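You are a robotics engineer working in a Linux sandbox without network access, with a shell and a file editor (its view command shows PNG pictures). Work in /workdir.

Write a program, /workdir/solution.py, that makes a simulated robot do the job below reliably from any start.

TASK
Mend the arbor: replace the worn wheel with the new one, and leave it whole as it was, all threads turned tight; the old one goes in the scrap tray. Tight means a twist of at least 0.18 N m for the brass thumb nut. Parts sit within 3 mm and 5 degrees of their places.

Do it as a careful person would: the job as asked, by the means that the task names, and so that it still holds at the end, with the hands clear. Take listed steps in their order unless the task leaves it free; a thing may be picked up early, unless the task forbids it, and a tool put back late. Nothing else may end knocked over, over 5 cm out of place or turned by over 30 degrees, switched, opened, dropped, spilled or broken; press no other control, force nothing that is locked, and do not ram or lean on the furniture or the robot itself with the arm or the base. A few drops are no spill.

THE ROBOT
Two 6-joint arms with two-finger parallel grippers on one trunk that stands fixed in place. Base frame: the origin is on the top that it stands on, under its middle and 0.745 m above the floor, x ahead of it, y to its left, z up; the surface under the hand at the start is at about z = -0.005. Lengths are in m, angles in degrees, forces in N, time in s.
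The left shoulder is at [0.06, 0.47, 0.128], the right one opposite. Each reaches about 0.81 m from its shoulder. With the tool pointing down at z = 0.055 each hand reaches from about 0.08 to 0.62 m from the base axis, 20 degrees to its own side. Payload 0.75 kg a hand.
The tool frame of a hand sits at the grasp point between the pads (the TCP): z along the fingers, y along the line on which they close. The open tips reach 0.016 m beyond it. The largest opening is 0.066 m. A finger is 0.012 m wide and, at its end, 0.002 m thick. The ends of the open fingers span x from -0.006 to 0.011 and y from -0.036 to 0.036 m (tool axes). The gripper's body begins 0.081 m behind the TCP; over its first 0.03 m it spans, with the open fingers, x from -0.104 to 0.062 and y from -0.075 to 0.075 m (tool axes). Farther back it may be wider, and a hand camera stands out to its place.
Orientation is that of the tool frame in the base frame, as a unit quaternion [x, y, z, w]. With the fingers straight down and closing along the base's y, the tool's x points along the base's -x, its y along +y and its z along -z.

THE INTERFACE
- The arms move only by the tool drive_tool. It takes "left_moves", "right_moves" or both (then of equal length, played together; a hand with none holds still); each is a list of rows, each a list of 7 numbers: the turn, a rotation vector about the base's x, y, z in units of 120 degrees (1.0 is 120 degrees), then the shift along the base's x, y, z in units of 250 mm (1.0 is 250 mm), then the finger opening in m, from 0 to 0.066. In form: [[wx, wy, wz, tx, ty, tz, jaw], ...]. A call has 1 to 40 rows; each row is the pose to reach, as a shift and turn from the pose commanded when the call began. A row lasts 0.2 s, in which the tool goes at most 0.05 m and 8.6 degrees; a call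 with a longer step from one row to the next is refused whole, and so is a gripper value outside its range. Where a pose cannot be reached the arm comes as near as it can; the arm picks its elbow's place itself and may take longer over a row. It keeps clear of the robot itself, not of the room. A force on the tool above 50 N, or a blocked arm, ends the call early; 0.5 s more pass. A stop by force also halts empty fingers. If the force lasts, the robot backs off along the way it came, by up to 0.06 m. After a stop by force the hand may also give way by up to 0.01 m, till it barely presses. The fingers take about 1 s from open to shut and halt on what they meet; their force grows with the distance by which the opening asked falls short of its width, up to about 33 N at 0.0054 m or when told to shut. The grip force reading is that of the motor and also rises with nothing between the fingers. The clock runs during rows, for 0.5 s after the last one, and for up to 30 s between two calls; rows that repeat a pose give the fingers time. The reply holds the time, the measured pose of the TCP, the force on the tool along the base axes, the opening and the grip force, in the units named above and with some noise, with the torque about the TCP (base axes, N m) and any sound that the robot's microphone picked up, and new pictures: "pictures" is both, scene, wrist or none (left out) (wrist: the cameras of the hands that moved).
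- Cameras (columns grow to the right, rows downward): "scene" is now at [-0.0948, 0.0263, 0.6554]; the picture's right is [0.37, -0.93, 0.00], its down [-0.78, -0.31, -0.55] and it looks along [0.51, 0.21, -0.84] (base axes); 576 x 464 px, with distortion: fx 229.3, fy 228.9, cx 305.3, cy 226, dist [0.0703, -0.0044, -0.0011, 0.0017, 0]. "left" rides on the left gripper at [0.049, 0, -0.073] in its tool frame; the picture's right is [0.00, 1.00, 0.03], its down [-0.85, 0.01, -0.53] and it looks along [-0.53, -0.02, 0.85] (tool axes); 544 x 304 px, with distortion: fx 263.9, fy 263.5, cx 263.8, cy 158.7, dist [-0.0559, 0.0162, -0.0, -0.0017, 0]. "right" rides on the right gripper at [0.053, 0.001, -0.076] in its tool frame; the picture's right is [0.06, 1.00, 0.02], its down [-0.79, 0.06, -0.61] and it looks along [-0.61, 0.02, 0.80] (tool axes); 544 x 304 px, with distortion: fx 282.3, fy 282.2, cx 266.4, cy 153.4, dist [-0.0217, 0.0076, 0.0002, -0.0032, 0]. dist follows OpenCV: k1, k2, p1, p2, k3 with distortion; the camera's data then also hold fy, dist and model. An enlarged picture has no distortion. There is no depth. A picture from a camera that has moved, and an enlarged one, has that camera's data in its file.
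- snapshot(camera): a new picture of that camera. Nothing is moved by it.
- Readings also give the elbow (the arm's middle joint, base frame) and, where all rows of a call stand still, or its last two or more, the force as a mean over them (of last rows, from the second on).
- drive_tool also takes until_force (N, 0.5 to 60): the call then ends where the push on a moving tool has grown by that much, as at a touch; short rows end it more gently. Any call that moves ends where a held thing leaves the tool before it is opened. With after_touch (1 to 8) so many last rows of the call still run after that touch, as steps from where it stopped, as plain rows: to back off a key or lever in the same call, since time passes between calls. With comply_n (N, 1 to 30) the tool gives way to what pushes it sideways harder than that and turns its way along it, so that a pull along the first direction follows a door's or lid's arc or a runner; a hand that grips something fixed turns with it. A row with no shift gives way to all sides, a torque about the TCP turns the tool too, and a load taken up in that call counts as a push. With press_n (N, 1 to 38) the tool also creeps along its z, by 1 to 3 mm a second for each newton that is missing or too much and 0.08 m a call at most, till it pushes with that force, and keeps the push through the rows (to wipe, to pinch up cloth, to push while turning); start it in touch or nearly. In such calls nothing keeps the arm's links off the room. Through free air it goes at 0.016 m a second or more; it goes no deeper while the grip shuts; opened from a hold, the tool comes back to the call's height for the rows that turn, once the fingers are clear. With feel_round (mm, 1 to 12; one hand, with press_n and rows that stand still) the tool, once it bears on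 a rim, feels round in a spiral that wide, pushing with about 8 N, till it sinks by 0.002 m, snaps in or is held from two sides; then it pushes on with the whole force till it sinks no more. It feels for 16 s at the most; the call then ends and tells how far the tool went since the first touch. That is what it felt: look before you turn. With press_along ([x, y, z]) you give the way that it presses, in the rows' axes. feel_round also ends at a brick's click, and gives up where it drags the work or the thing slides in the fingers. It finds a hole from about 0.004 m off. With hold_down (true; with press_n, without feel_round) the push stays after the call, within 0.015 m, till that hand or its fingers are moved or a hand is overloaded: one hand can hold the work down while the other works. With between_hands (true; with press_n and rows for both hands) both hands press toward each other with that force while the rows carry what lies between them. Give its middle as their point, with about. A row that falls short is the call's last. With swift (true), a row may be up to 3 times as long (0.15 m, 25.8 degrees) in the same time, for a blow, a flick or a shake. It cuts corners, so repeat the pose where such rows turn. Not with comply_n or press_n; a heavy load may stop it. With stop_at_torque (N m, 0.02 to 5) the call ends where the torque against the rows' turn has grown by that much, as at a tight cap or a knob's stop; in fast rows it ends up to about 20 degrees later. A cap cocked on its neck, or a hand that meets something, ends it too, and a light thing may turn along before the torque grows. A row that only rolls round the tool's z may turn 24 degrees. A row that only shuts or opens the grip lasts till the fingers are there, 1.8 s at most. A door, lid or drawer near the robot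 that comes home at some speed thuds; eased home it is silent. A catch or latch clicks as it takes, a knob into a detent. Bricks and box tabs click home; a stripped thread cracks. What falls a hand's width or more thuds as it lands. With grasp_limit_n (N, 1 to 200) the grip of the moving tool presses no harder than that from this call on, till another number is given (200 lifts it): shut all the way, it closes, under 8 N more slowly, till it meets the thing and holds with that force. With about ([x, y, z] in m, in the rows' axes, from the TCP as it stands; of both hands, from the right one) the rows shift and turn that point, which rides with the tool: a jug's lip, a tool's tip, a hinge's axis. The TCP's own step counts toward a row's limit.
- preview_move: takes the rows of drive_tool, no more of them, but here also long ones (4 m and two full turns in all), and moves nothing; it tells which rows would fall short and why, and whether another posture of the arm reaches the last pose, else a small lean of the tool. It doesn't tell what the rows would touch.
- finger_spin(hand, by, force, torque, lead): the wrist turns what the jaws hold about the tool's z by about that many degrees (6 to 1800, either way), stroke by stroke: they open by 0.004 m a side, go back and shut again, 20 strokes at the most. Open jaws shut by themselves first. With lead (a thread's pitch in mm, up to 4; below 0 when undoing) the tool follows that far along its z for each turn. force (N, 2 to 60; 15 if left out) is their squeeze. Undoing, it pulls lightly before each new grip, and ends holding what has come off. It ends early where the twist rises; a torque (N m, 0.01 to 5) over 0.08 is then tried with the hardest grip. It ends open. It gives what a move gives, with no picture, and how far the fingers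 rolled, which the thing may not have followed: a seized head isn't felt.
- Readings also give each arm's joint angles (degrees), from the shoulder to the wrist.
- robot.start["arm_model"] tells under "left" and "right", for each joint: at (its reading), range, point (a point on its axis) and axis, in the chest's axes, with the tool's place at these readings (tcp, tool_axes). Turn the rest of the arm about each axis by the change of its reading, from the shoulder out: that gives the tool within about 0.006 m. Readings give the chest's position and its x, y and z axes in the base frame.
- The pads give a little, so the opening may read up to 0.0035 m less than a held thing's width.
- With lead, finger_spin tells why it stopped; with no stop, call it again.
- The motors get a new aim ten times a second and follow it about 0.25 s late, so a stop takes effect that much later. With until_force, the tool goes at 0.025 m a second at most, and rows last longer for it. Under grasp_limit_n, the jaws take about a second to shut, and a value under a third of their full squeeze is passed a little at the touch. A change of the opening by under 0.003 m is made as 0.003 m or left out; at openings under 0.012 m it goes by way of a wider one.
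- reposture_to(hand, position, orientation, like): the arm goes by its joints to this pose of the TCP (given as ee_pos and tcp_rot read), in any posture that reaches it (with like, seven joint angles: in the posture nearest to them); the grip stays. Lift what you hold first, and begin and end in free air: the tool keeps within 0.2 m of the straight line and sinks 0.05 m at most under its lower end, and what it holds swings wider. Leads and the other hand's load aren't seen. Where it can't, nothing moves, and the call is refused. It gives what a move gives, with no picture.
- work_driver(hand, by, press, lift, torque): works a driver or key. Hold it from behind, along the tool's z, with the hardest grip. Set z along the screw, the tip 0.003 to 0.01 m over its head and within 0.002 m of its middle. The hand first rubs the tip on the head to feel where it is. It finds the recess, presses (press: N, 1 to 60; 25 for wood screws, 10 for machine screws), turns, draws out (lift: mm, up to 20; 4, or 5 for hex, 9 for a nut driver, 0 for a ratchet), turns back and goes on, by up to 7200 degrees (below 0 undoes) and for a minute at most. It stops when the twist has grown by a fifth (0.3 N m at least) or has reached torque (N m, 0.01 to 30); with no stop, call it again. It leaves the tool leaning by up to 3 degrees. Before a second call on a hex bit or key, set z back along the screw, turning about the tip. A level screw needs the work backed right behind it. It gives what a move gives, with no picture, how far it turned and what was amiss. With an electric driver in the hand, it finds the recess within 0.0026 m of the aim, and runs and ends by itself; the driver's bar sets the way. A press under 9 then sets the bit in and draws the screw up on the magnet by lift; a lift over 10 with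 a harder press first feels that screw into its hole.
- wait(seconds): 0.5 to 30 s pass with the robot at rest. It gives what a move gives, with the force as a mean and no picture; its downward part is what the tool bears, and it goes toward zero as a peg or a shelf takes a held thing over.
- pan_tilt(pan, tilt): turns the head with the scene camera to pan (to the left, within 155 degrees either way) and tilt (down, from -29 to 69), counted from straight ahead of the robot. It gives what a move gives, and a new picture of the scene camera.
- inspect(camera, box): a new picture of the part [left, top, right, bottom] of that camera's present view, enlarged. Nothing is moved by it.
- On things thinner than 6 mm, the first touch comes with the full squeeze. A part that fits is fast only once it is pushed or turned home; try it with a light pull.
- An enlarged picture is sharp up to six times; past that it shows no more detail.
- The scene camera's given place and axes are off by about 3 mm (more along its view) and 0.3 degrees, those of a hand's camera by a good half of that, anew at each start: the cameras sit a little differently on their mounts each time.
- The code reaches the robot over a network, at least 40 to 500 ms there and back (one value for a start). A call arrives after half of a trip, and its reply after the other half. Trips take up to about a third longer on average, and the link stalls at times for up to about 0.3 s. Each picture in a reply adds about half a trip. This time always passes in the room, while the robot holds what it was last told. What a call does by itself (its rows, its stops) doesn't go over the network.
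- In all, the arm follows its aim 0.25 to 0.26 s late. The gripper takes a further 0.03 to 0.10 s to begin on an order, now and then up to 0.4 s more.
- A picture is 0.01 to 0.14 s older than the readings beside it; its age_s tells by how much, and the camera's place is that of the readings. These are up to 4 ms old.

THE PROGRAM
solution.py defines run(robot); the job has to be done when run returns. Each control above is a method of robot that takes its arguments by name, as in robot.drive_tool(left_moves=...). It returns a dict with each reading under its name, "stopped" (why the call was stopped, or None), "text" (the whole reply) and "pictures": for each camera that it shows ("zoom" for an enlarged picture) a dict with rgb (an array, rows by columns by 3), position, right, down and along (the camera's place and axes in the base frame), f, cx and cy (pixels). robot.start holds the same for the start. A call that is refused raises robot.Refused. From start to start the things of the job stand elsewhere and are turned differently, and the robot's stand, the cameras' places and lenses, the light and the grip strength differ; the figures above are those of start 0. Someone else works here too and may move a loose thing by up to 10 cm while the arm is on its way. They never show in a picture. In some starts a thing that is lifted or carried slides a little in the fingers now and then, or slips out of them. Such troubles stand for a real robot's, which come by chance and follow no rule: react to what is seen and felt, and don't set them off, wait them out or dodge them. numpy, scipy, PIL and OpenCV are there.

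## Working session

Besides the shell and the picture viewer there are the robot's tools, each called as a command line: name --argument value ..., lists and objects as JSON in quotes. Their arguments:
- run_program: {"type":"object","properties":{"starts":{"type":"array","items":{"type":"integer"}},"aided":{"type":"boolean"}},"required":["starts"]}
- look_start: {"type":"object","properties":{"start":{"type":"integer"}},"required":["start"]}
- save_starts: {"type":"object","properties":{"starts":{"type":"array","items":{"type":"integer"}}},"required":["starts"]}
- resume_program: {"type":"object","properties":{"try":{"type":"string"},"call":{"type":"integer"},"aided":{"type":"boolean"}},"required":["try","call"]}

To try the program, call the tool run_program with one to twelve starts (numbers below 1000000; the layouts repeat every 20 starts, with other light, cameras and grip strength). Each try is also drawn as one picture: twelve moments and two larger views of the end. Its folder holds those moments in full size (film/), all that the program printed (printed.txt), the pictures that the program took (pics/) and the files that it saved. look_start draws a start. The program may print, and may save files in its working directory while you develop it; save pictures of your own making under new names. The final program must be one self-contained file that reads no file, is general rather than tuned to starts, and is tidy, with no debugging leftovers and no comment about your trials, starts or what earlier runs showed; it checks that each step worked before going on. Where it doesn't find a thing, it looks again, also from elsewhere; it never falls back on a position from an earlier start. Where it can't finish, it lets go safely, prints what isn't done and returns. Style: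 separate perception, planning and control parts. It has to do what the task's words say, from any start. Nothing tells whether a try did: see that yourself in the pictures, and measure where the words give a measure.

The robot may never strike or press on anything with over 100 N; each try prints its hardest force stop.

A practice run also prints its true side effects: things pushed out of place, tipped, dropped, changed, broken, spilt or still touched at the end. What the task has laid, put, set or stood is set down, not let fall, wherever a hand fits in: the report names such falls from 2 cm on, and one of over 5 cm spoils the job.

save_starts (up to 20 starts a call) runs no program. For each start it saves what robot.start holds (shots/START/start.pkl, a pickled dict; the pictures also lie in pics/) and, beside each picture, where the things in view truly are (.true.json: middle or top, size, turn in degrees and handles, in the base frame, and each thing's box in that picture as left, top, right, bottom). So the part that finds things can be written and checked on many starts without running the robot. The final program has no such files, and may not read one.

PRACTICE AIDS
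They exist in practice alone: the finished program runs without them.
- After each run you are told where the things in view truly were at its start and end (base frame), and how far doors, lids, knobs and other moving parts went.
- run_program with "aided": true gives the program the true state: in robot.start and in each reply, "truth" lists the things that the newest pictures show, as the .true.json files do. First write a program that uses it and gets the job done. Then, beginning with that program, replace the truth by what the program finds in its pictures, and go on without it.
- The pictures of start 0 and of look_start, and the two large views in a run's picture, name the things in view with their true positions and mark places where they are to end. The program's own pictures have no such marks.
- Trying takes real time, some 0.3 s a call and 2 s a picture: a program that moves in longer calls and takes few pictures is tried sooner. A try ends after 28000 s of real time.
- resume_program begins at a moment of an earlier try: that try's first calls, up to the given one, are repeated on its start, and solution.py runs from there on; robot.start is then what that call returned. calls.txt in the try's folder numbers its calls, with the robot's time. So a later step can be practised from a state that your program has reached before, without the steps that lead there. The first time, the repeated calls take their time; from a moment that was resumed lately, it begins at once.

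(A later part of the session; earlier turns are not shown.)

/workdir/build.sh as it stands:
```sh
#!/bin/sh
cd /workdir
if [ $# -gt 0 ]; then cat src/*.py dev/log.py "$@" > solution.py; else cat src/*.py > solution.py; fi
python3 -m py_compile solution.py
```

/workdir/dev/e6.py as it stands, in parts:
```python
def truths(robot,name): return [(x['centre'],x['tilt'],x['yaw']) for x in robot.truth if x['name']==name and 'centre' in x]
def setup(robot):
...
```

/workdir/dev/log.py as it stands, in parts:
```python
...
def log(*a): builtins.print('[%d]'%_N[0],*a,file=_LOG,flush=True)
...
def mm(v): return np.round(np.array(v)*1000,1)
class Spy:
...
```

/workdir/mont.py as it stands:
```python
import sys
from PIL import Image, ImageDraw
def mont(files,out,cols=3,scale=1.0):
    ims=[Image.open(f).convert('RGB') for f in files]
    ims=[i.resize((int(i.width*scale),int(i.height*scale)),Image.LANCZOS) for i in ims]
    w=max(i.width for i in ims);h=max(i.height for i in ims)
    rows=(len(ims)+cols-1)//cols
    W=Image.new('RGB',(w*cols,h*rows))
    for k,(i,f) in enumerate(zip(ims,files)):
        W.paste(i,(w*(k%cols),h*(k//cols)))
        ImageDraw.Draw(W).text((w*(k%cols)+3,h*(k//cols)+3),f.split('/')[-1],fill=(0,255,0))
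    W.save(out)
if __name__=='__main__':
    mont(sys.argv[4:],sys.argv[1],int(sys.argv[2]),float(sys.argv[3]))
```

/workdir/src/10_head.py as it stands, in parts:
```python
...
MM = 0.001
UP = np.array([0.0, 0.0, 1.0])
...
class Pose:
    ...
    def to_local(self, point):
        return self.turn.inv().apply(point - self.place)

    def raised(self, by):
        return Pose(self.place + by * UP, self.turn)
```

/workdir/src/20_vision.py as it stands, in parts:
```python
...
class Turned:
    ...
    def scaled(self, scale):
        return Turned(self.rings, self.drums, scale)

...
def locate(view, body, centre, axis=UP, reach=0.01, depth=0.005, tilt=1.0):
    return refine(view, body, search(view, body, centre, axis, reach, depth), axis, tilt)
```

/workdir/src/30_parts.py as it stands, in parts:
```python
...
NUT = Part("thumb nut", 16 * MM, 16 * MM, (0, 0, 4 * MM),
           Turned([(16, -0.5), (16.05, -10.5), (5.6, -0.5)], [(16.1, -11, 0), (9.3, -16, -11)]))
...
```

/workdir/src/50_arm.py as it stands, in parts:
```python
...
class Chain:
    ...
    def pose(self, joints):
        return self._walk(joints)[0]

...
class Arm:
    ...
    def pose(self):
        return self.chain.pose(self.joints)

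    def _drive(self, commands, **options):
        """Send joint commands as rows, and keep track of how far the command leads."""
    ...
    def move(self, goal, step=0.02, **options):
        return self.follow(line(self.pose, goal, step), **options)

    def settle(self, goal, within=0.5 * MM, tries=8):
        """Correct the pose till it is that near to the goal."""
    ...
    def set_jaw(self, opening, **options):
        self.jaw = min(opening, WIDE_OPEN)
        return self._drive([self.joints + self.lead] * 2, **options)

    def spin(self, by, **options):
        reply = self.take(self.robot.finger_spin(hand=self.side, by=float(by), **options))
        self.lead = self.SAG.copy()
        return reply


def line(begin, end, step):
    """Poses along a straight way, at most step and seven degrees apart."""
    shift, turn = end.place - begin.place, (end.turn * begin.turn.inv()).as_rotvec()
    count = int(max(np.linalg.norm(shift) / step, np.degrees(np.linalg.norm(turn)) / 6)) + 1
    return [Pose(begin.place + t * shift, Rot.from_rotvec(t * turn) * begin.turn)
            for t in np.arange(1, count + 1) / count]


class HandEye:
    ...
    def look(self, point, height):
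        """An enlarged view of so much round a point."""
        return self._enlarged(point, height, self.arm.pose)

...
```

```bash
cd /workdir && python3 mont.py pics/a.png 3 1 runs/010_start1/fit00[0178].jpg runs/010_start1/fit009.jpg runs/010_start1/fit011.jpg
```

```text
(no output)
```

View /workdir/pics/a.png

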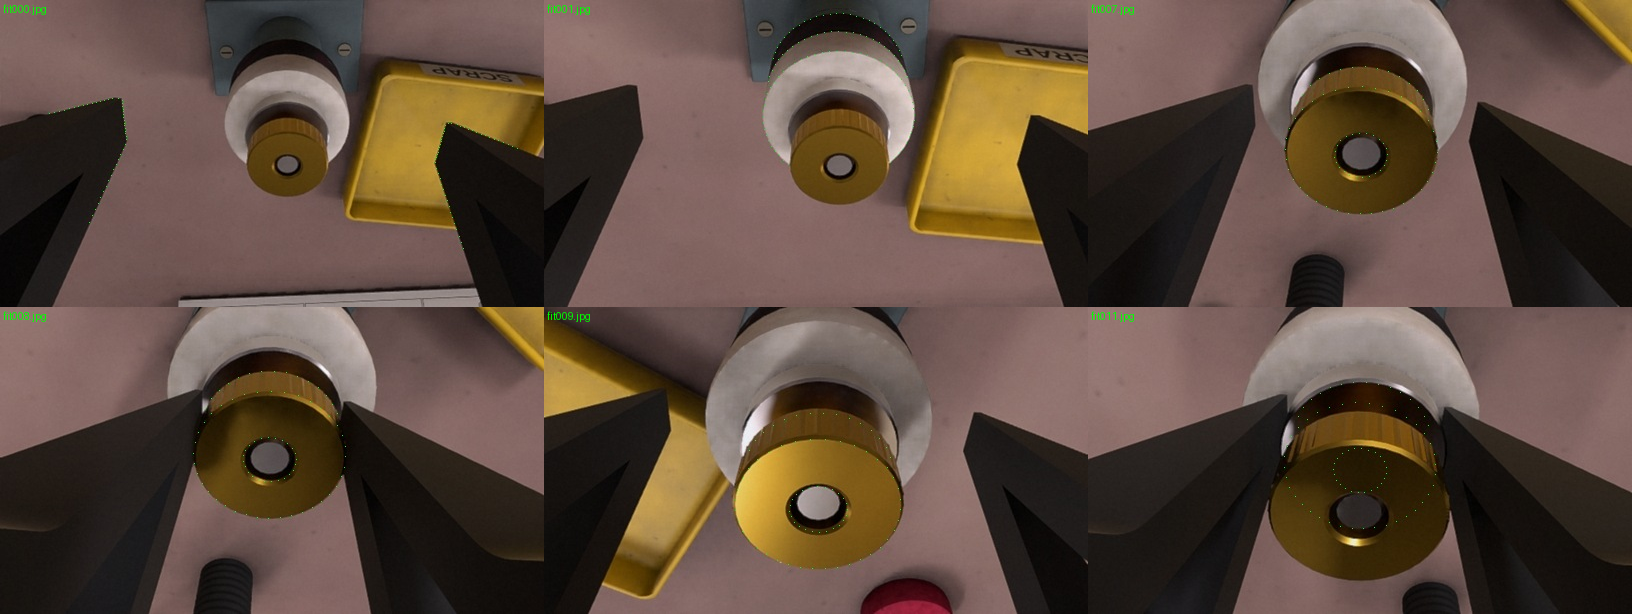

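```bash
cd /workdir
python3 - <<'EOF'
s=open('dev/e6.py').read()
open('dev/setup.py','w').write(s[:s.index('def run')])
s=open('src/50_arm.py').read()
a=s.index("    def spin("); b=s.index("def line(")
s=s[:a]+'''    def roll(self, to, step=16, **options):
        """Turn the last joint alone to that reading."""
        command = self.joints + self.lead
        count = int(abs(to - command[5]) / step) + 1
        commands = [np.r_[command[:5], a] for a in np.linspace(command[5], to, count + 1)[1:]]
        per_call = min(40, int(175 / step))
        for first in range(0, count, per_call):
            if self._drive(commands[first:first + per_call], **options)["stopped"]:
                return False
        return True


'''+s[b:]
open('src/50_arm.py','w').write(s)
EOF
cat > dev/e7.py <<'EOF'
def run(robot):
    robot=Spy(robot)
    T,arm,eye,s,top,new,over,yaw0=setup(robot)
    def see(p,tilt=0.2):
        f=locate(eye.look(p,0.07),NUT.body.scaled(s),p,tilt=tilt)
        log('   local',mm(arm.pose.to_local(f.centre)),truths(robot,'brass thumb nut'),truths(robot,'arbor shaft'),truths(robot,'felt wheel')); assert f.support>0.5
        return f.centre
    def at(p):
        x=arm.pose.turn.apply([-1,0,0]); return over(p,np.degrees(np.arctan2(x[1],x[0])),NUT.grip)
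    p=see(top+0.027*s*UP)
    arm.jaw=0.048
    arm.move(at(p).raised(0.025))
    for i in range(16):
        arm.roll(160)
        g=at(np.r_[top[:2],p[2]]); arm.move(g,step=0.005); arm.settle(g,0.7*MM)
        arm.set_jaw(0,grasp_limit_n=25)
        arm.roll(-160)
        p=see(p); z=arm.pose.place[2]
        arm.move(at(np.r_[top[:2],z-NUT.grip[2]+0.005]),step=0.002,free=False)
        p2=see(p)
        if p2[2]-p[2]>0.003: break
        arm.move(at(np.r_[top[:2],z-NUT.grip[2]-0.003]),step=0.002,free=False)
        arm.set_jaw(0.044)
EOF
./build.sh dev/setup.py dev/e7.py
```

```text
(no output)
```

run_program --starts '[1]' --aided true

```text
start 1: the program ran to its end; ended at 50 s after 34 calls; force stops 0; side effects: arbor nut is still touched; picture: runs/011_start1/film.png
truly, at the start (base frame, m): new wheel middle [0.115, 0.278, 0.007], turned 16.0 degrees; felt wheel middle [0.244, 0.149, 0.08], turned -86.0 degrees; clamping flange middle [0.244, 0.149, 0.093], turned -86.0 degrees; brass thumb nut middle [0.244, 0.149, 0.109], turned -90.0 degrees; worn wheel middle [0.244, 0.149, 0.063], turned -86.0 degrees; scrap tray top [0.305, 0.254, 0.002], turned 86.0 degrees; gear shifter middle [0.32, -0.414, 0.006], turned -89.0 degrees; brass bell middle [0.427, -0.399, 0.019], turned -143.0 degrees; blue bar end middle [0.235, -0.329, 0.011], turned -110.0 degrees; lock ring middle [0.328, -0.315, 0.004], turned -45.0 degrees; scrap tray middle [0.305, 0.254, 0.011], turned -94.0 degrees; arbor leaflet middle [0.545, 0.285, 0.128], turned -84.0 degrees; brake lever middle [0.409, -0.199, 0.053], turned -52.0 degrees; lock ring middle [0.333, -0.188, 0.004], turned -97.0 degrees; handlebar leaflet middle [0.594, -0.245, 0.128],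 turned -86.0 degrees
truly, at the end (base frame, m): new wheel middle [0.115, 0.278, 0.007], turned 16.0 degrees; felt wheel middle [0.244, 0.15, 0.085], turned -87.0 degrees; clamping flange middle [0.244, 0.15, 0.098], turned -87.0 degrees; brass thumb nut middle [0.244, 0.15, 0.111], turned -7.0 degrees; worn wheel middle [0.244, 0.15, 0.067], turned -87.0 degrees; scrap tray top [0.305, 0.254, 0.002], turned 86.0 degrees; arbor shaft middle [0.244, 0.15, 0.065], turned -87.0 degrees; scrap tray middle [0.305, 0.254, 0.011], turned -94.0 degrees; rubber grip middle [0.313, -0.002, 0.048], turned -74.0 degrees; end plug middle [0.278, -0.079, 0.011], turned 86.0 degrees; gear shifter middle [0.32, -0.414, 0.006], turned -89.0 degrees; arbor leaflet middle [0.545, 0.285, 0.128], turned -84.0 degrees; brass bell middle [0.427, -0.399, 0.019], turned -143.0 degrees; blue bar end middle [0.235, -0.329, 0.011], turned -110.0 degrees; lock ring middle [0.328, -0.315, 0.004], turned -45.0 degrees; lock ring middle [0.333, -0.188, 0.004], turned -97.0 degrees
```

```bash
cd /workdir; cut -c1-260 runs/011_start1/log.txt | sed -n '24,62p' | sed "s/drive_tool {'left_moves'://"; grep local runs/011_start1/log.txt | tail -n +4
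```

```text
[12] fit 6 at [244.1 150.3 116.6] off [-0.4  0.3  2.4] tilt [0. 0.] sup 0.88
[12]    local [-28.4  -0.9  46.2] [([0.244, 0.149, 0.109], 0, -90.0)] [([0.244, 0.149, 0.06], 0, -86.0)] [([0.244, 0.149, 0.08], 0, -86.0)]
[13]    2} t 18.0 [238.2 152.9 150. ] F [-2.4, 4.0, -1.0] M [0.06, 0.01, -0.01] w 0.0481 0.0 J6 -1.6 
[13]      goal [244.1 150.3 145.6] err [-0.9  0.3 -1.3] [0.1 0.1 0. ]
[14]    10} t 20.6 [238.8 150.3 150. ] F [0.4, 1.0, -0.1] M [0.07, -0.04, -0.05] w 0.0481 0.0 J6 144.8 
[15]    1} t 21.4 [238.5 150.6 149.6] F [-1.0, 1.6, -0.9] M [-0.05, -0.04, -0.07] w 0.0481 0.0 J6 159.3 
[16]    5} t 23.1 [240.6 151.4 126.6] F [-0.1, -0.6, 1.9] M [0.08, 0.01, 0.07] w 0.0481 0.1 J6 159.2 
[16]      goal [244.5 150.  120.6] err [ 0.5 -0.7  0.5] [-0.3 -0.1 -0. ]
[17]    1} t 23.9 [240.2 152.2 125.4] F [0.8, -0.2, 2.0] M [-0.03, -0.05, -0.01] w 0.0481 0.1 J6 159.1 
[17]      goal [244.5 150.  120.6] err [ 0.2  0.1 -0.8] [-0.1  0.  -0.1]
[18]    2, 'grasp_limit_n': 25} t 25.6 [239.6 153.1 125.1] F [-0.5, 2.5, 1.2] M [-0.13, -0.15, 0.01] w 0.0296 22.6 J6 159.4 
[19]    10} t 28.2 [240.  151.  124.4] F [1.5, -2.7, 2.9] M [0.09, -0.02, 0.02] w 0.0296 23.0 J6 0.5 
[20]    10} t 30.8 [238.7 153.3 124.1] F [-0.4, 2.7, 0.1] M [-0.08, -0.14, 0.06] w 0.0296 22.8 J6 -159.5 
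[21] fit 7 at [244.3 150.3 115.1] off [ 0.2  0.  -1.4] tilt [-0.  0.] sup 0.90
[21]    local [ 1.5 -0.   3.3] [([0.244, 0.15, 0.107], 0, -49.0)] [([0.244, 0.15, 0.06], 0, -87.0)] [([0.244, 0.15, 0.08], 0, -87.0)]
[22]    3} t 32.3 [238.7 153.1 125.9] F [-0.7, -0.7, -6.8] M [-0.19, -0.07, -0.05] w 0.0296 22.5 J6 -159.4 
[22]      goal [244.5 150.  123.5] err [-1.3  1.1 -3.2] [0.1 0.4 0.1]
[23] fit 8 at [244.4 150.  117. ] off [ 0.1 -0.3  1.9] tilt [-0.  0.] sup 0.89
[23]    local [1.6 0.1 3.2] [([0.244, 0.15, 0.109], 0, -48.0)] [([0.244, 0.15, 0.062], 0, -87.0)] [([0.244, 0.15, 0.082], 0, -87.0)]
[24]    3} t 33.8 [239.3 152.6 123.7] F [-0.9, 1.8, 9.9] M [0.28, 0.06, 0.02] w 0.0296 22.4 J6 -159.4 
[24]      goal [244.5 150.  115.5] err [-0.7  0.6  2.6] [ 0.1  0.4 -0. ]
[25]    2} t 35.0 [240.7 151.8 120.7] F [1.0, 0.2, 1.1] M [0.03, 0.05, 0.0] w 0.0437 0.1 J6 -159.4 
[26]    10} t 37.6 [240.8 152.3 116. ] F [2.1, -1.0, -0.1] M [-0.09, 0.03, -0.06] w 0.0437 0.0 J6 0.2 
[27]    10} t 40.2 [236.9 154.9 115.7] F [-3.1, 3.2, -0.5] M [0.01, -0.06, -0.09] w 0.0437 0.1 J6 159.5 
[28]    2} t 41.3 [240.  152.5 123.3] F [-0.7, 0.8, -2.8] M [-0.04, -0.05, 0.05] w 0.0437 0.1 J6 159.5 
[28]      goal [244.5 150.  119.1] err [-0.   0.4 -1.4] [0.4 0.1 0.2]
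[29]    2, 'grasp_limit_n': 25} t 42.7 [240.3 152.6 124.6] F [-1.3, 1.2, 1.0] M [-0.13, -0.03, 0.04] w 0.0303 22.2 J6 159.3 
[30]    10} t 45.3 [239.9 151.6 124.9] F [-0.5, -0.7, -0.5] M [-0.14, 0.1, 0.1] w 0.0303 22.0 J6 0.6 
[31]    10} t 48.0 [239.6 152.8 124.7] F [-0.2, -0.9, 0.3] M [0.09, 0.04, 0.09] w 0.0303 22.0 J6 -159.4 
[32] fit 9 at [244.4 150.3 115.1] off [ 0.1 -0.  -0. ] tilt [0. 0.] sup 0.82
[32]    local [0.6 0.1 4. ] [([0.244, 0.15, 0.107], 0, -7.0)] [([0.244, 0.15, 0.061], 0, -87.0)] [([0.244, 0.15, 0.081], 0, -87.0)]
[33]    3} t 49.4 [239.5 152.6 128.4] F [1.0, 0.2, -5.7] M [-0.08, -0.06, -0.06] w 0.0303 22.4 J6 -159.5 
[33]      goal [244.5 150.  124.1] err [-0.4  0.5 -1.3] [ 0.2  0.2 -0.1]
[34] fit 10 at [244.4 150.1 118.8] off [-0.  -0.2  3.7] tilt [-0.  0.] sup 0.81
[34]    local [0.6 0.1 4. ] [([0.244, 0.15, 0.111], 0, -7.0)] [([0.244, 0.15, 0.065], 0, -87.0)] [([0.244, 0.15, 0.085], 0, -87.0)]
[32]    local [0.6 0.1 4. ] [([0.244, 0.15, 0.107], 0, -7.0)] [([0.244, 0.15, 0.061], 0, -87.0)] [([0.244, 0.15, 0.081], 0, -87.0)]
[34]    local [0.6 0.1 4. ] [([0.244, 0.15, 0.111], 0, -7.0)] [([0.244, 0.15, 0.065], 0, -87.0)] [([0.244, 0.15, 0.085], 0, -87.0)]
```

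```bash
cd /workdir && ls -la . src dev runs && cat build.sh && cat src/10_head.py src/20_vision.py
```

```text
.:
total 76
drwxr-xr-x  9 agent agent  4096 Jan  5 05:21 .
drwxr-xr-x 22 root  root   4096 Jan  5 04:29 ..
drwxr-xr-x  2 agent agent  4096 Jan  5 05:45 __pycache__
-rwxr-xr-x  1 agent agent   158 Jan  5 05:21 build.sh
drwxr-xr-x  2 agent agent  4096 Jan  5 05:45 dev
-rw-r--r--  1 agent agent   652 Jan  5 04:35 mont.py
drwxr-xr-x  2 agent agent  4096 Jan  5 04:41 pics
drwxr-xr-x 16 agent agent  4096 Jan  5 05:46 runs
drwxr-xr-x 22 agent agent  4096 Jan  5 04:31 shots
-rw-r--r--  1 agent agent 26874 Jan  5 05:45 solution.py
drwxr-xr-x  2 agent agent  4096 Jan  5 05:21 src
drwxr-xr-x  3 agent agent  4096 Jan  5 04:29 start0

dev:
total 380
drwxr-xr-x 2 agent agent   4096 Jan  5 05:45 .
drwxr-xr-x 9 agent agent   4096 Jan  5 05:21 ..
-rw-r--r-- 1 agent agent   2323 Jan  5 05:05 base0.py
-rw-r--r-- 1 agent agent    741 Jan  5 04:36 e1.py
-rw-r--r-- 1 agent agent   2387 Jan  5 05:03 e2.py
-rw-r--r-- 1 agent agent    967 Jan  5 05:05 e3.py
-rw-r--r-- 1 agent agent    683 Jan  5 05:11 e4.py
-rw-r--r-- 1 agent agent   1076 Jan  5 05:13 e5.py
-rw-r--r-- 1 agent agent   2185 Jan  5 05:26 e6.py
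-rw-r--r-- 1 agent agent   1021 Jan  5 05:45 e7.py
-rw-r--r-- 1 agent agent   1187 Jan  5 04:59 kin0.py
-rw-r--r-- 1 agent agent   2106 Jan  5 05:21 log.py
-rw-r--r-- 1 agent agent    531 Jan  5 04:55 off.py
-rw-r--r-- 1 agent agent   1237 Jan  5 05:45 setup.py
-rw-r--r-- 1 agent agent   1051 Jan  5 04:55 t1.py
-rw-r--r-- 1 agent agent 305929 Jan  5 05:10 t2.pkl
-rw-r--r-- 1 agent agent   2445 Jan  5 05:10 t2.py
-rw-r--r-- 1 agent agent   2494 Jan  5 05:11 t3.py
-rw-r--r-- 1 agent agent   1063 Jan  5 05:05 util0.py
-rw-r--r-- 1 agent agent   5592 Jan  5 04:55 vis0.py

runs:
total 64
drwxr-xr-x 16 agent agent 4096 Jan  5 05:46 .
drwxr-xr-x  9 agent agent 4096 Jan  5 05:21 ..
drwxr-xr-x  3 agent agent 4096 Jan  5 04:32 002_start1
drwxr-xr-x  4 agent agent 4096 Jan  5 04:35 003_start1
drwxr-xr-x  4 agent agent 4096 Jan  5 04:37 004_start1
drwxr-xr-x  4 agent agent 4096 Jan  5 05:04 005_start1
drwxr-xr-x  4 agent agent 4096 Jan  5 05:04 005_start5
drwxr-xr-x  4 agent agent 4096 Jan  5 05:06 006_start1
drwxr-xr-x  4 agent agent 4096 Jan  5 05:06 006_start2
drwxr-xr-x  4 agent agent 4096 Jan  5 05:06 006_start5
drwxr-xr-x  4 agent agent 4096 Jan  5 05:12 007_start2
drwxr-xr-x  4 agent agent 4096 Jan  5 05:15 008_start0
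drwxr-xr-x  4 agent agent 4096 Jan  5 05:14 008_start2
drwxr-xr-x  4 agent agent 4096 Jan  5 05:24 009_start1
drwxr-xr-x  4 agent agent 4096 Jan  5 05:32 010_start1
drwxr-xr-x  4 agent agent 4096 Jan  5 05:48 011_start1

src:
total 40
drwxr-xr-x 2 agent agent 4096 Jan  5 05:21 .
drwxr-xr-x 9 agent agent 4096 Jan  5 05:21 ..
-rw-r--r-- 1 agent agent 1667 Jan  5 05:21 10_head.py
-rw-r--r-- 1 agent agent 9873 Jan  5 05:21 20_vision.py
-rw-r--r-- 1 agent agent  972 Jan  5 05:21 30_parts.py
-rw-r--r-- 1 agent agent 9998 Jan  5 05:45 50_arm.py
#!/bin/sh
cd /workdir
if [ $# -gt 0 ]; then cat src/*.py dev/log.py "$@" > solution.py; else cat src/*.py > solution.py; fi
python3 -m py_compile solution.py
"""Replace the worn wheel of the polishing arbor.

The head camera finds the things. The left arm then calibrates itself on the arbor with its hand
camera, takes the stack apart, scraps the worn wheel and builds the stack up again.

Lengths are in m and angles in degrees. The parts' measures are nominal: all of them are
multiplied by one scale, which the calibration finds.
"""
from dataclasses import dataclass

import cv2
import numpy as np
from scipy.optimize import least_squares
from scipy.spatial.transform import Rotation as Rot

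MM = 0.001
UP = np.array([0.0, 0.0, 1.0])


class Trouble(Exception):
    """A step has not worked."""


def unit(v):
    return v / np.linalg.norm(v, axis=-1, keepdims=True)


def apart(a, b):
    """Distance of two points as seen from above."""
    return float(np.hypot(a[0] - b[0], a[1] - b[1]))


def lean(axis):
    """Angle between a direction and the vertical."""
    return float(np.degrees(np.arccos(np.clip(axis[2], -1, 1))))


def frame_of(axis):
    """Rows x, y, z of a frame whose z is the axis."""
    x = unit(np.cross([0.0, 1.0, 0.0], axis))
    return np.array([x, np.cross(axis, x), axis])


def pointing_down(yaw):
    """The tool's orientation with its fingers straight down and its camera facing along yaw."""
    return Rot.from_euler("z", yaw, degrees=True) * Rot.from_quat([0, 1, 0, 0])


@dataclass
class Pose:
    place: np.ndarray
    turn: Rot

    def to_world(self, point):
        return self.place + self.turn.apply(point)

    def to_local(self, point):
        return self.turn.inv().apply(point - self.place)

    def raised(self, by):
        return Pose(self.place + by * UP, self.turn)


# ------------------------------------------------------------------------------------------------
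# Perception: pictures and outlines
# ------------------------------------------------------------------------------------------------

class View:
    """A picture with its camera; origin and axes replace the camera's given place."""

    def __init__(self, picture, origin=None, axes=None):
        self.rgb = np.asarray(picture["rgb"], np.uint8)
        if origin is None:
            origin = np.array(picture["position"], float)
            axes = Rot.from_matrix([picture[k] for k in ("right", "down", "along")]).as_matrix()
        self.origin, self.axes = origin, axes
        self.f = picture["f"]
        self.lens = np.array([[self.f, 0, picture["cx"] - 0.5],
                              [0, picture.get("fy", self.f), picture["cy"] - 0.5], [0, 0, 1]])
        self.dist = np.array(picture.get("dist", np.zeros(5)), float)
        self.size = np.array(self.rgb.shape[1::-1])
        self.tone = cv2.GaussianBlur(16 * np.sqrt(self.rgb.astype(np.float32) + 8), (0, 0), 0.9)

    def project(self, points):
        local = (np.asarray(points) - self.origin) @ self.axes.T
        depth = np.maximum(local[..., 2], 1e-4)
        x, y = local[..., 0] / depth, local[..., 1] / depth
        k1, k2, p1, p2, k3 = self.dist
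        r2 = np.minimum(x * x + y * y, 3)
        radial = 1 + r2 * (k1 + r2 * (k2 + r2 * k3))
        u = x * radial + 2 * p1 * x * y + p2 * (r2 + 2 * x * x)
        v = y * radial + p1 * (r2 + 2 * y * y) + 2 * p2 * x * y
        return np.stack([u, v], -1) * np.diag(self.lens)[:2] + self.lens[:2, 2]

    def ray(self, pixel):
        x, y = cv2.undistortPoints(np.array([[pixel]], float), self.lens, self.dist).ravel()
        return unit(np.array([x, y, 1]) @ self.axes)

    def shows(self, pixels, margin=3):
        return np.all((pixels >= margin) & (pixels < self.size - 1 - margin), axis=-1)

    def box_round(self, point, height):
        """The part of the picture that shows so much round a point."""
        share = min(1.0, height * self.f / ((point - self.origin) @ self.axes[2]) / self.size[1])
        size = self.size * abs(share)
        corner = np.clip(self.project(point) - size / 2, 0, self.size - size)
        return [int(v) for v in (*corner, *(corner + size))]


def sample(image, pixels):
    pixels = pixels.astype(np.float32)
    return cv2.remap(image, pixels[..., 0], pixels[..., 1], cv2.INTER_LINEAR,
                     borderMode=cv2.BORDER_REPLICATE)


class Turned:
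    """A round body: its edges (radius, height) and the drums (radius, foot, top) that hide them."""

    def __init__(self, rings, drums, scale=MM):
        self.rings = np.array(rings, float).reshape(-1, 2) * scale
        self.drums = np.array(drums, float).reshape(-1, 3) * scale

    def scaled(self, scale):
        return Turned(self.rings, self.drums, scale)

    def raised(self, by):
        return Turned(self.rings + [0, by], self.drums + [0, by, by], 1)

    def __add__(self, other):
        return Turned([*self.rings, *other.rings], [*self.drums, *other.drums], 1)

    def edges(self, eye):
        """Points and tangents of the edges that can be seen from the eye."""
        points = []
        for radius, height in self.rings:
            a = np.linspace(0, 2 * np.pi, int(max(48, 5000 * radius)), endpoint=False)
            points.append(np.c_[radius * np.cos(a), radius * np.sin(a), np.full(len(a), height)])
        points = np.vstack(points)
        sight = eye - points
        nearest = -(points[:, :2] * sight[:, :2]).sum(1) / (sight[:, :2] ** 2).sum(1)
        seen = np.ones(len(points), bool)
        for radius, foot, top in self.drums:
            enters = np.maximum(foot - points[:, 2], MM) / sight[:, 2]
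            leaves = (top - points[:, 2]) / sight[:, 2]
            passing = points + np.clip(nearest, enters, leaves)[:, None] * sight
            seen &= (leaves <= enters) | (np.hypot(*passing[:, :2].T) >= radius)
        return points[seen], unit(np.cross(UP, points[seen]))


class Fingers:
    """The outline of the two fingertips in the tool's frame."""

    CORNERS = MM * np.array([[-9.6, 2.6, -4], [-2.3, 0.5, 16], [7.7, 0.5, 16], [7.7, 2, 16],
                             [10.8, 8.8, 1]])

    def __init__(self, opening):
        self.opening = opening

    def edges(self, eye):
        points, tangents = [], []
        for side in (1, -1):
            corners = (self.CORNERS + [0, self.opening / 2, 0]) * [1, side, 1]
            for a, b in zip(corners, corners[1:]):
                line = np.linspace(a, b, min(32, int(np.linalg.norm(b - a) / (0.3 * MM))))[1:-1]
                points.append(line)
                tangents.append(np.tile(unit(b - a), (len(line), 1)))
        return np.vstack(points), np.vstack(tangents)


@dataclass
class Fit:
    """Where a body was found, and the share of its outline that lies on edges of the picture."""
    centre: np.ndarray
    axis: np.ndarray
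    support: float


def outline(view, body, centre, axis):
    """The body's edge points (from its centre), their pixels and their normals in the picture."""
    frame = frame_of(axis)
    points, tangents = (v @ frame for v in body.edges(frame @ (view.origin - centre)))
    pixels = view.project(centre + points)
    along = unit(view.project(centre + points + 1e-4 * tangents) - pixels + 1e-9)
    seen = view.shows(pixels)
    return points[seen], pixels[seen], (along[:, ::-1] * [-1, 1])[seen]


def nearest_edges(view, pixels, normals, reach):
    """How far along each normal the picture has an edge, and a weight for it (0: none)."""
    steps = np.arange(-reach - 1, reach + 1.01, 0.5)
    profile = sample(view.tone, pixels[:, None] + steps[:, None] * normals[:, None])
    slope = np.linalg.norm(profile[:, 2:] - profile[:, :-2], axis=2)
    before, here, after, steps = slope[:, :-2], slope[:, 1:-1], slope[:, 2:], steps[2:-2]
    merit = (here > before) * (here >= after) * here / (here + 8)
    merit = merit * np.exp(-0.8 * (steps / reach) ** 2)
    best = np.arange(len(pixels)), merit.argmax(1)
    a, b, c = before[best], here[best], after[best]
    found = (merit[best] > 0) & (b > 2)
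    offsets = steps[best[1]] + 0.25 * (a - c) / np.minimum(a - 2 * b + c, -1e-6)
    return np.where(found, offsets, 0), np.where(found, b / (b + 6), 0)


def search(view, body, centre, axis, reach, depth):
    """Where the outline matches best, within reach of centre across the view and depth along it."""
    gx, gy = (cv2.Sobel(view.tone, cv2.CV_32F, *d) / 8 for d in ((1, 0), (0, 1)))
    xx, xy, yy = (gx * gx).sum(2), (gx * gy).sum(2), (gy * gy).sum(2)
    distance = np.linalg.norm(centre - view.origin)
    w = int(reach * view.f / distance)
    cos2, sin2 = (np.pad(cv2.GaussianBlur(g / (xx + yy + 16), (0, 0), 1.2), w)
                  for g in (xx - yy, 2 * xy))
    best, found = 0, centre
    count = int(depth / distance / 0.02)
    for stretch in 1 + 0.02 * np.arange(-count, count + 1):
        arm = (centre - view.origin) * stretch
        _, pixels, normals = outline(view, body, view.origin + arm, axis)
        match = np.zeros((2 * w + 1, 2 * w + 1), np.float32)
        for (u, v), (a, b) in zip(np.round(pixels).astype(int), normals.astype(np.float32)):
            window = np.s_[v:v + 2 * w + 1, u:u + 2 * w + 1]
            match += (a * a - b * b) * cos2[window] + 2 * a * b * sin2[window]
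        _, score, _, shift = cv2.minMaxLoc(match / max(len(pixels), 1))
        if score > best:
            ray = view.ray(view.project(centre) + shift - w)
            best, found = score, view.origin + ray * (arm @ view.axes[2]) / (ray @ view.axes[2])
    return found


def refine(view, body, centre, axis, tilt):
    """Pull the outline onto the picture's edges; tilt is how far the axis may be off."""
    expected, give = axis, np.radians(tilt)
    for reach in (6, 4, 3, 2, 2):
        points, pixels, normals = outline(view, body, centre, axis)
        if len(points) < 20:
            return Fit(centre, axis, 0.0)
        offsets, strength = nearest_edges(view, pixels, normals, reach)
        across = frame_of(axis)[:2]
        motions = [*np.eye(3), *(np.cross(a, points) for a in across)]
        slopes = np.array([((view.project(centre + points + 1e-5 * m) - pixels) * normals).sum(1)
                           for m in motions]).T / 1e-5
        stiffness = np.array([1e4, 1e4, 1e4, 25 / give ** 2, 25 / give ** 2])
        rest = np.r_[0, 0, 0, across @ np.cross(axis, expected)]
        weights = strength
        for power in (1, 1, 2, 2, 2, 2):
            step = np.linalg.solve(slopes.T @ (slopes * weights[:, None]) + np.diag(stiffness),
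                                   slopes.T @ (weights * offsets) + stiffness * rest)
            misses = slopes @ step - offsets
            weights = strength / (1 + (misses / (0.3 * reach)) ** 2) ** power
        centre, axis = centre + step[:3], Rot.from_rotvec(step[3:] @ across).apply(axis)
    return Fit(centre, axis, support(view, body, centre, axis))


def support(view, body, centre, axis):
    """The share of the outline that has an edge of the same direction under it."""
    _, pixels, normals = outline(view, body, centre, axis)
    if len(pixels) < 20:
        return 0.0
    offsets, strength = nearest_edges(view, pixels, normals, 2)
    at = (pixels + offsets[:, None] * normals)[:, None]
    across, along = (np.linalg.norm(sample(view.tone, at + d[:, None])
                                    - sample(view.tone, at - d[:, None]), axis=2)[:, 0]
                     for d in (normals, normals[:, ::-1] * [-1, 1]))
    return float(np.mean((strength > 0) & (abs(offsets) < 1.5) & (across > 2.5 * along)))


def locate(view, body, centre, axis=UP, reach=0.01, depth=0.005, tilt=1.0):
    return refine(view, body, search(view, body, centre, axis, reach, depth), axis, tilt)
```

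```bash
cd /workdir && cat src/30_parts.py src/50_arm.py
```

```text
@dataclass(frozen=True)
class Part:
    """A part of the stack. Its place is the middle of its top face."""
    name: str
    radius: float
    height: float
    grip: tuple         # where it lies in the tool's frame when it is held well
    body: Turned


WHEEL_BODY = Turned([(27.8, -0.4), (28, -17), (5.6, -0.5)], [(28, -18, 0)])
WHEEL_GRIP = (2 * MM, 0, 2.5 * MM)
NEW = Part("new wheel", 28 * MM, 18 * MM, WHEEL_GRIP, WHEEL_BODY)
WORN = Part("worn wheel", 28 * MM, 18 * MM, WHEEL_GRIP, WHEEL_BODY)
FELT = Part("felt wheel", 28 * MM, 18 * MM, WHEEL_GRIP, WHEEL_BODY)
FLANGE = Part("flange", 18 * MM, 9 * MM, (2 * MM, 0, 9 * MM),
              Turned([(17.8, -0.3), (18, -8.8), (5.6, -0.5)], [(18, -9, 0)]))
NUT = Part("thumb nut", 16 * MM, 16 * MM, (0, 0, 4 * MM),
           Turned([(16, -0.5), (16.05, -10.5), (5.6, -0.5)], [(16.1, -11, 0), (9.3, -16, -11)]))
STACK = Turned([(27.8, -0.4), (28, -16.5), (27.95, -33.9)], [(28, -36, 0), (18, 0, 9), (16.3, 13, 29)])


# ------------------------------------------------------------------------------------------------
# Control
# ------------------------------------------------------------------------------------------------

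JOINTS = [0, 1, 3, 4, 5, 6]         # those of the seven readings that can move
WIDE_OPEN = 0.066


class Chain:
    """The arm's kinematics; offsets and shift take its readings to where it truly is."""

    def __init__(self, start, side):
        model, chest = start["arm_model"][side], np.array(start["chest position"])
        self.home = np.array(model["at"])[JOINTS]
        self.limits = np.array(model["range"])[JOINTS].T
        self.points = np.array(model["point"])[JOINTS] + chest
        self.axes = unit(np.array(model["axis"])[JOINTS])
        self.tool = Pose(model["tcp"] + chest, Rot.from_matrix(np.transpose(model["tool_axes"])))
        self.shoulder = self.points[1]
        self.offsets, self.shift = np.zeros(6), np.zeros(3)

    def _walk(self, joints):
        angles = np.radians(joints + self.offsets - self.home)
        turn, shift, axes, points = np.eye(3), self.shift, [], []
        for own, axis, point in zip(Rot.from_rotvec(self.axes * angles[:, None]).as_matrix(),
                                    self.axes, self.points):
            axes.append(turn @ axis)
            points.append(turn @ point + shift)
            shift, turn = shift + turn @ (point - own @ point), turn @ own
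        pose = Pose(turn @ self.tool.place + shift, Rot.from_matrix(turn) * self.tool.turn)
        return pose, np.array(axes), np.array(points)

    def pose(self, joints):
        return self._walk(joints)[0]

    def solve(self, goal, joints):
        """The joint readings near the given ones that reach the goal, or None."""
        for _ in range(40):
            pose, axes, points = self._walk(joints)
            error = np.r_[goal.place - pose.place, (goal.turn * pose.turn.inv()).as_rotvec()]
            if abs(error).max() < 2e-5:
                inside = (joints > self.limits[0] + 1) & (joints < self.limits[1] - 1)
                return joints if inside.all() else None
            slopes = np.radians(np.c_[np.cross(axes, pose.place - points), axes].T)
            step = np.linalg.solve(slopes.T @ slopes + 1e-9 * np.eye(6), slopes.T @ error)
            joints = joints + step * min(1, 20 / abs(step).max())
        return None


class Arm:
    """Moves one arm in true coordinates, and leads each joint by its sag and friction."""

    SAG = np.array([0, -0.95, -0.62, 0, 0, 0])
    FRICTION = np.array([0.22, 0.58, 0.40, 0.16, 0.08, 0.2])

    def __init__(self, robot, side):
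        self.robot, self.side = robot, side
        self.as_read, self.chain = Chain(robot.start, side), Chain(robot.start, side)
        self.lead = self.SAG.copy()         # the command less the reading
        self.jaw = WIDE_OPEN
        self.take(robot.start)

    def take(self, reply):
        """Keep a reply's readings; the tool's place is read more finely than the joints are."""
        self.reply = reply
        joints = np.array(reply[self.side + "_joint angles"])[JOINTS]
        pose = Pose(np.array(reply[self.side + "_ee_pos"]), self.as_read.pose(joints).turn)
        finer = self.as_read.solve(pose, joints)
        self.joints = joints if finer is None else finer
        self.width = reply[self.side + "_width"]
        self.force = float(np.linalg.norm(reply[self.side + "_contact_force"]))
        return reply

    @property
    def pose(self):
        return self.chain.pose(self.joints)

    def _drive(self, commands, **options):
        """Send joint commands as rows, and keep track of how far the command leads."""
        begin = self.as_read.pose(self.joints + self.lead)
        rows = []
        for command in commands:
            pose = self.as_read.pose(command)
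            turn = (pose.turn * begin.turn.inv()).as_rotvec(degrees=True)
            rows.append([*(turn / 120).tolist(), *((pose.place - begin.place) / 0.25).tolist(),
                         float(self.jaw)])
        reply = self.take(self.robot.drive_tool(**{self.side + "_moves": rows}, **options))
        self.lead = self.SAG.copy() if reply["stopped"] else commands[-1] - self.joints
        return reply

    def _in_free_air(self):
        """With nothing in the way, the lead cannot be more than sag and friction."""
        self.lead = np.clip(self.lead, self.SAG - self.FRICTION, self.SAG + self.FRICTION)

    def follow(self, poses, free=True, **options):
        """Go through the poses, one a row. Not free: the tool may touch something."""
        commands, command, reached, joints = [], self.joints + self.lead, self.joints, self.joints
        for pose in poses:
            joints = self.chain.solve(pose, joints)
            if joints is None:
                raise Trouble("a place is out of the arm's reach")
            moves = abs(joints - reached) > 0.05
            led = joints + self.SAG + np.sign(joints - reached) * self.FRICTION
            command, reached = np.where(moves, led, command), np.where(moves, joints, reached)
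            commands.append(command)
        for first in range(0, len(commands), 40):
            if self._drive(commands[first:first + 40], **options)["stopped"]:
                return False
        if free:
            self._in_free_air()
        return True

    def move(self, goal, step=0.02, **options):
        return self.follow(line(self.pose, goal, step), **options)

    def settle(self, goal, within=0.5 * MM, tries=8):
        """Correct the pose till it is that near to the goal."""
        for _ in range(tries):
            place = self.pose.place
            if apart(place, goal.place) < within and abs(place[2] - goal.place[2]) < 2 * within:
                return
            if self.force > 14:
                raise Trouble("the hand has met something")
            self.move(goal, step=0.004)

    def set_jaw(self, opening, **options):
        self.jaw = min(opening, WIDE_OPEN)
        return self._drive([self.joints + self.lead] * 2, **options)

    def roll(self, to, step=16, **options):
        """Turn the last joint alone to that reading."""
        command = self.joints + self.lead
        count = int(abs(to - command[5]) / step) + 1
        commands = [np.r_[command[:5], a] for a in np.linspace(command[5], to, count + 1)[1:]]
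        per_call = min(40, int(175 / step))
        for first in range(0, count, per_call):
            if self._drive(commands[first:first + per_call], **options)["stopped"]:
                return False
        return True


def line(begin, end, step):
    """Poses along a straight way, at most step and seven degrees apart."""
    shift, turn = end.place - begin.place, (end.turn * begin.turn.inv()).as_rotvec()
    count = int(max(np.linalg.norm(shift) / step, np.degrees(np.linalg.norm(turn)) / 6)) + 1
    return [Pose(begin.place + t * shift, Rot.from_rotvec(t * turn) * begin.turn)
            for t in np.arange(1, count + 1) / count]


class HandEye:
    """An arm's own camera, and the calibration of the arm by it."""

    def __init__(self, arm):
        self.arm = arm
        self.picture = arm.robot.start["pictures"][arm.side]
        given, pose = View(self.picture), arm.as_read.pose(arm.as_read.home)
        self.origin, self.axes = pose.to_local(given.origin), pose.turn.inv().apply(given.axes)
        self.sightings, self.landmarks = [], {}

    def _placed(self, picture, pose):
        return View(picture, pose.to_world(self.origin), pose.turn.apply(self.axes))

    def _enlarged(self, point, height, pose):
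        box = self._placed(self.picture, pose).box_round(point, height)
        reply = self.arm.robot.inspect(camera=self.arm.side, box=box)
        return self._placed(reply["pictures"]["zoom"], pose)

    def look(self, point, height):
        """An enlarged view of so much round a point."""
        return self._enlarged(point, height, self.arm.pose)

    def register(self):
        """Correct the camera's place on the hand by where it sees the fingertips."""
        tool = Pose(np.zeros(3), Rot.identity())
        view = self._enlarged(np.array([0, 0, 0.012]), 0.062, tool)
        fit = locate(view, Fingers(self.arm.width), np.zeros(3), reach=0.008, depth=0.012, tilt=0.1)
        if fit.support > 0.7:
            self.origin = self.origin - fit.centre
        return fit.support > 0.7

    def add_sighting(self, name, rough_place, fit, scale, tilt):
        """Note how an upright thing that stays put was seen, its axis good to tilt degrees."""
        pose = self.arm.pose
        self.landmarks.setdefault(name, rough_place)
        self.sightings.append((list(self.landmarks).index(name), self.arm.joints,
                               (pose.to_local(fit.centre) - self.origin) / scale,
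                               pose.turn.inv().apply(fit.axis), tilt))

    def calibrate(self, scale):
        """Fit the arm's errors to all sightings; returns the parts' scale and the landmarks."""
        chain, rough = self.arm.chain, np.array(list(self.landmarks.values()))

        def adopt(x):
            chain.offsets, chain.shift = x[:6] * [1.5, 1, 1, 3, 3, 3], x[6:9] * 5 * MM
            places = rough + x[10:].reshape(-1, 3) * [3 * MM, 3 * MM, 6 * MM]
            return scale * (1 + 0.02 * x[9]), places

        def misfit(x):
            size, places = adopt(x)
            errors = [x]
            for index, joints, sight, axis, tilt in self.sightings:
                pose = chain.pose(joints)
                miss = pose.to_world(self.origin + size * sight) - places[index]
                errors += [miss / (0.3 * MM), np.degrees(pose.turn.apply(axis)[:2]) / tilt]
            return np.concatenate(errors)

        best = least_squares(misfit, np.zeros(10 + rough.size), loss="soft_l1", f_scale=2,
                             max_nfev=25)
        size, places = adopt(best.x)
        self.last_misfit = best.fun
        return size, dict(zip(self.landmarks, places))
```

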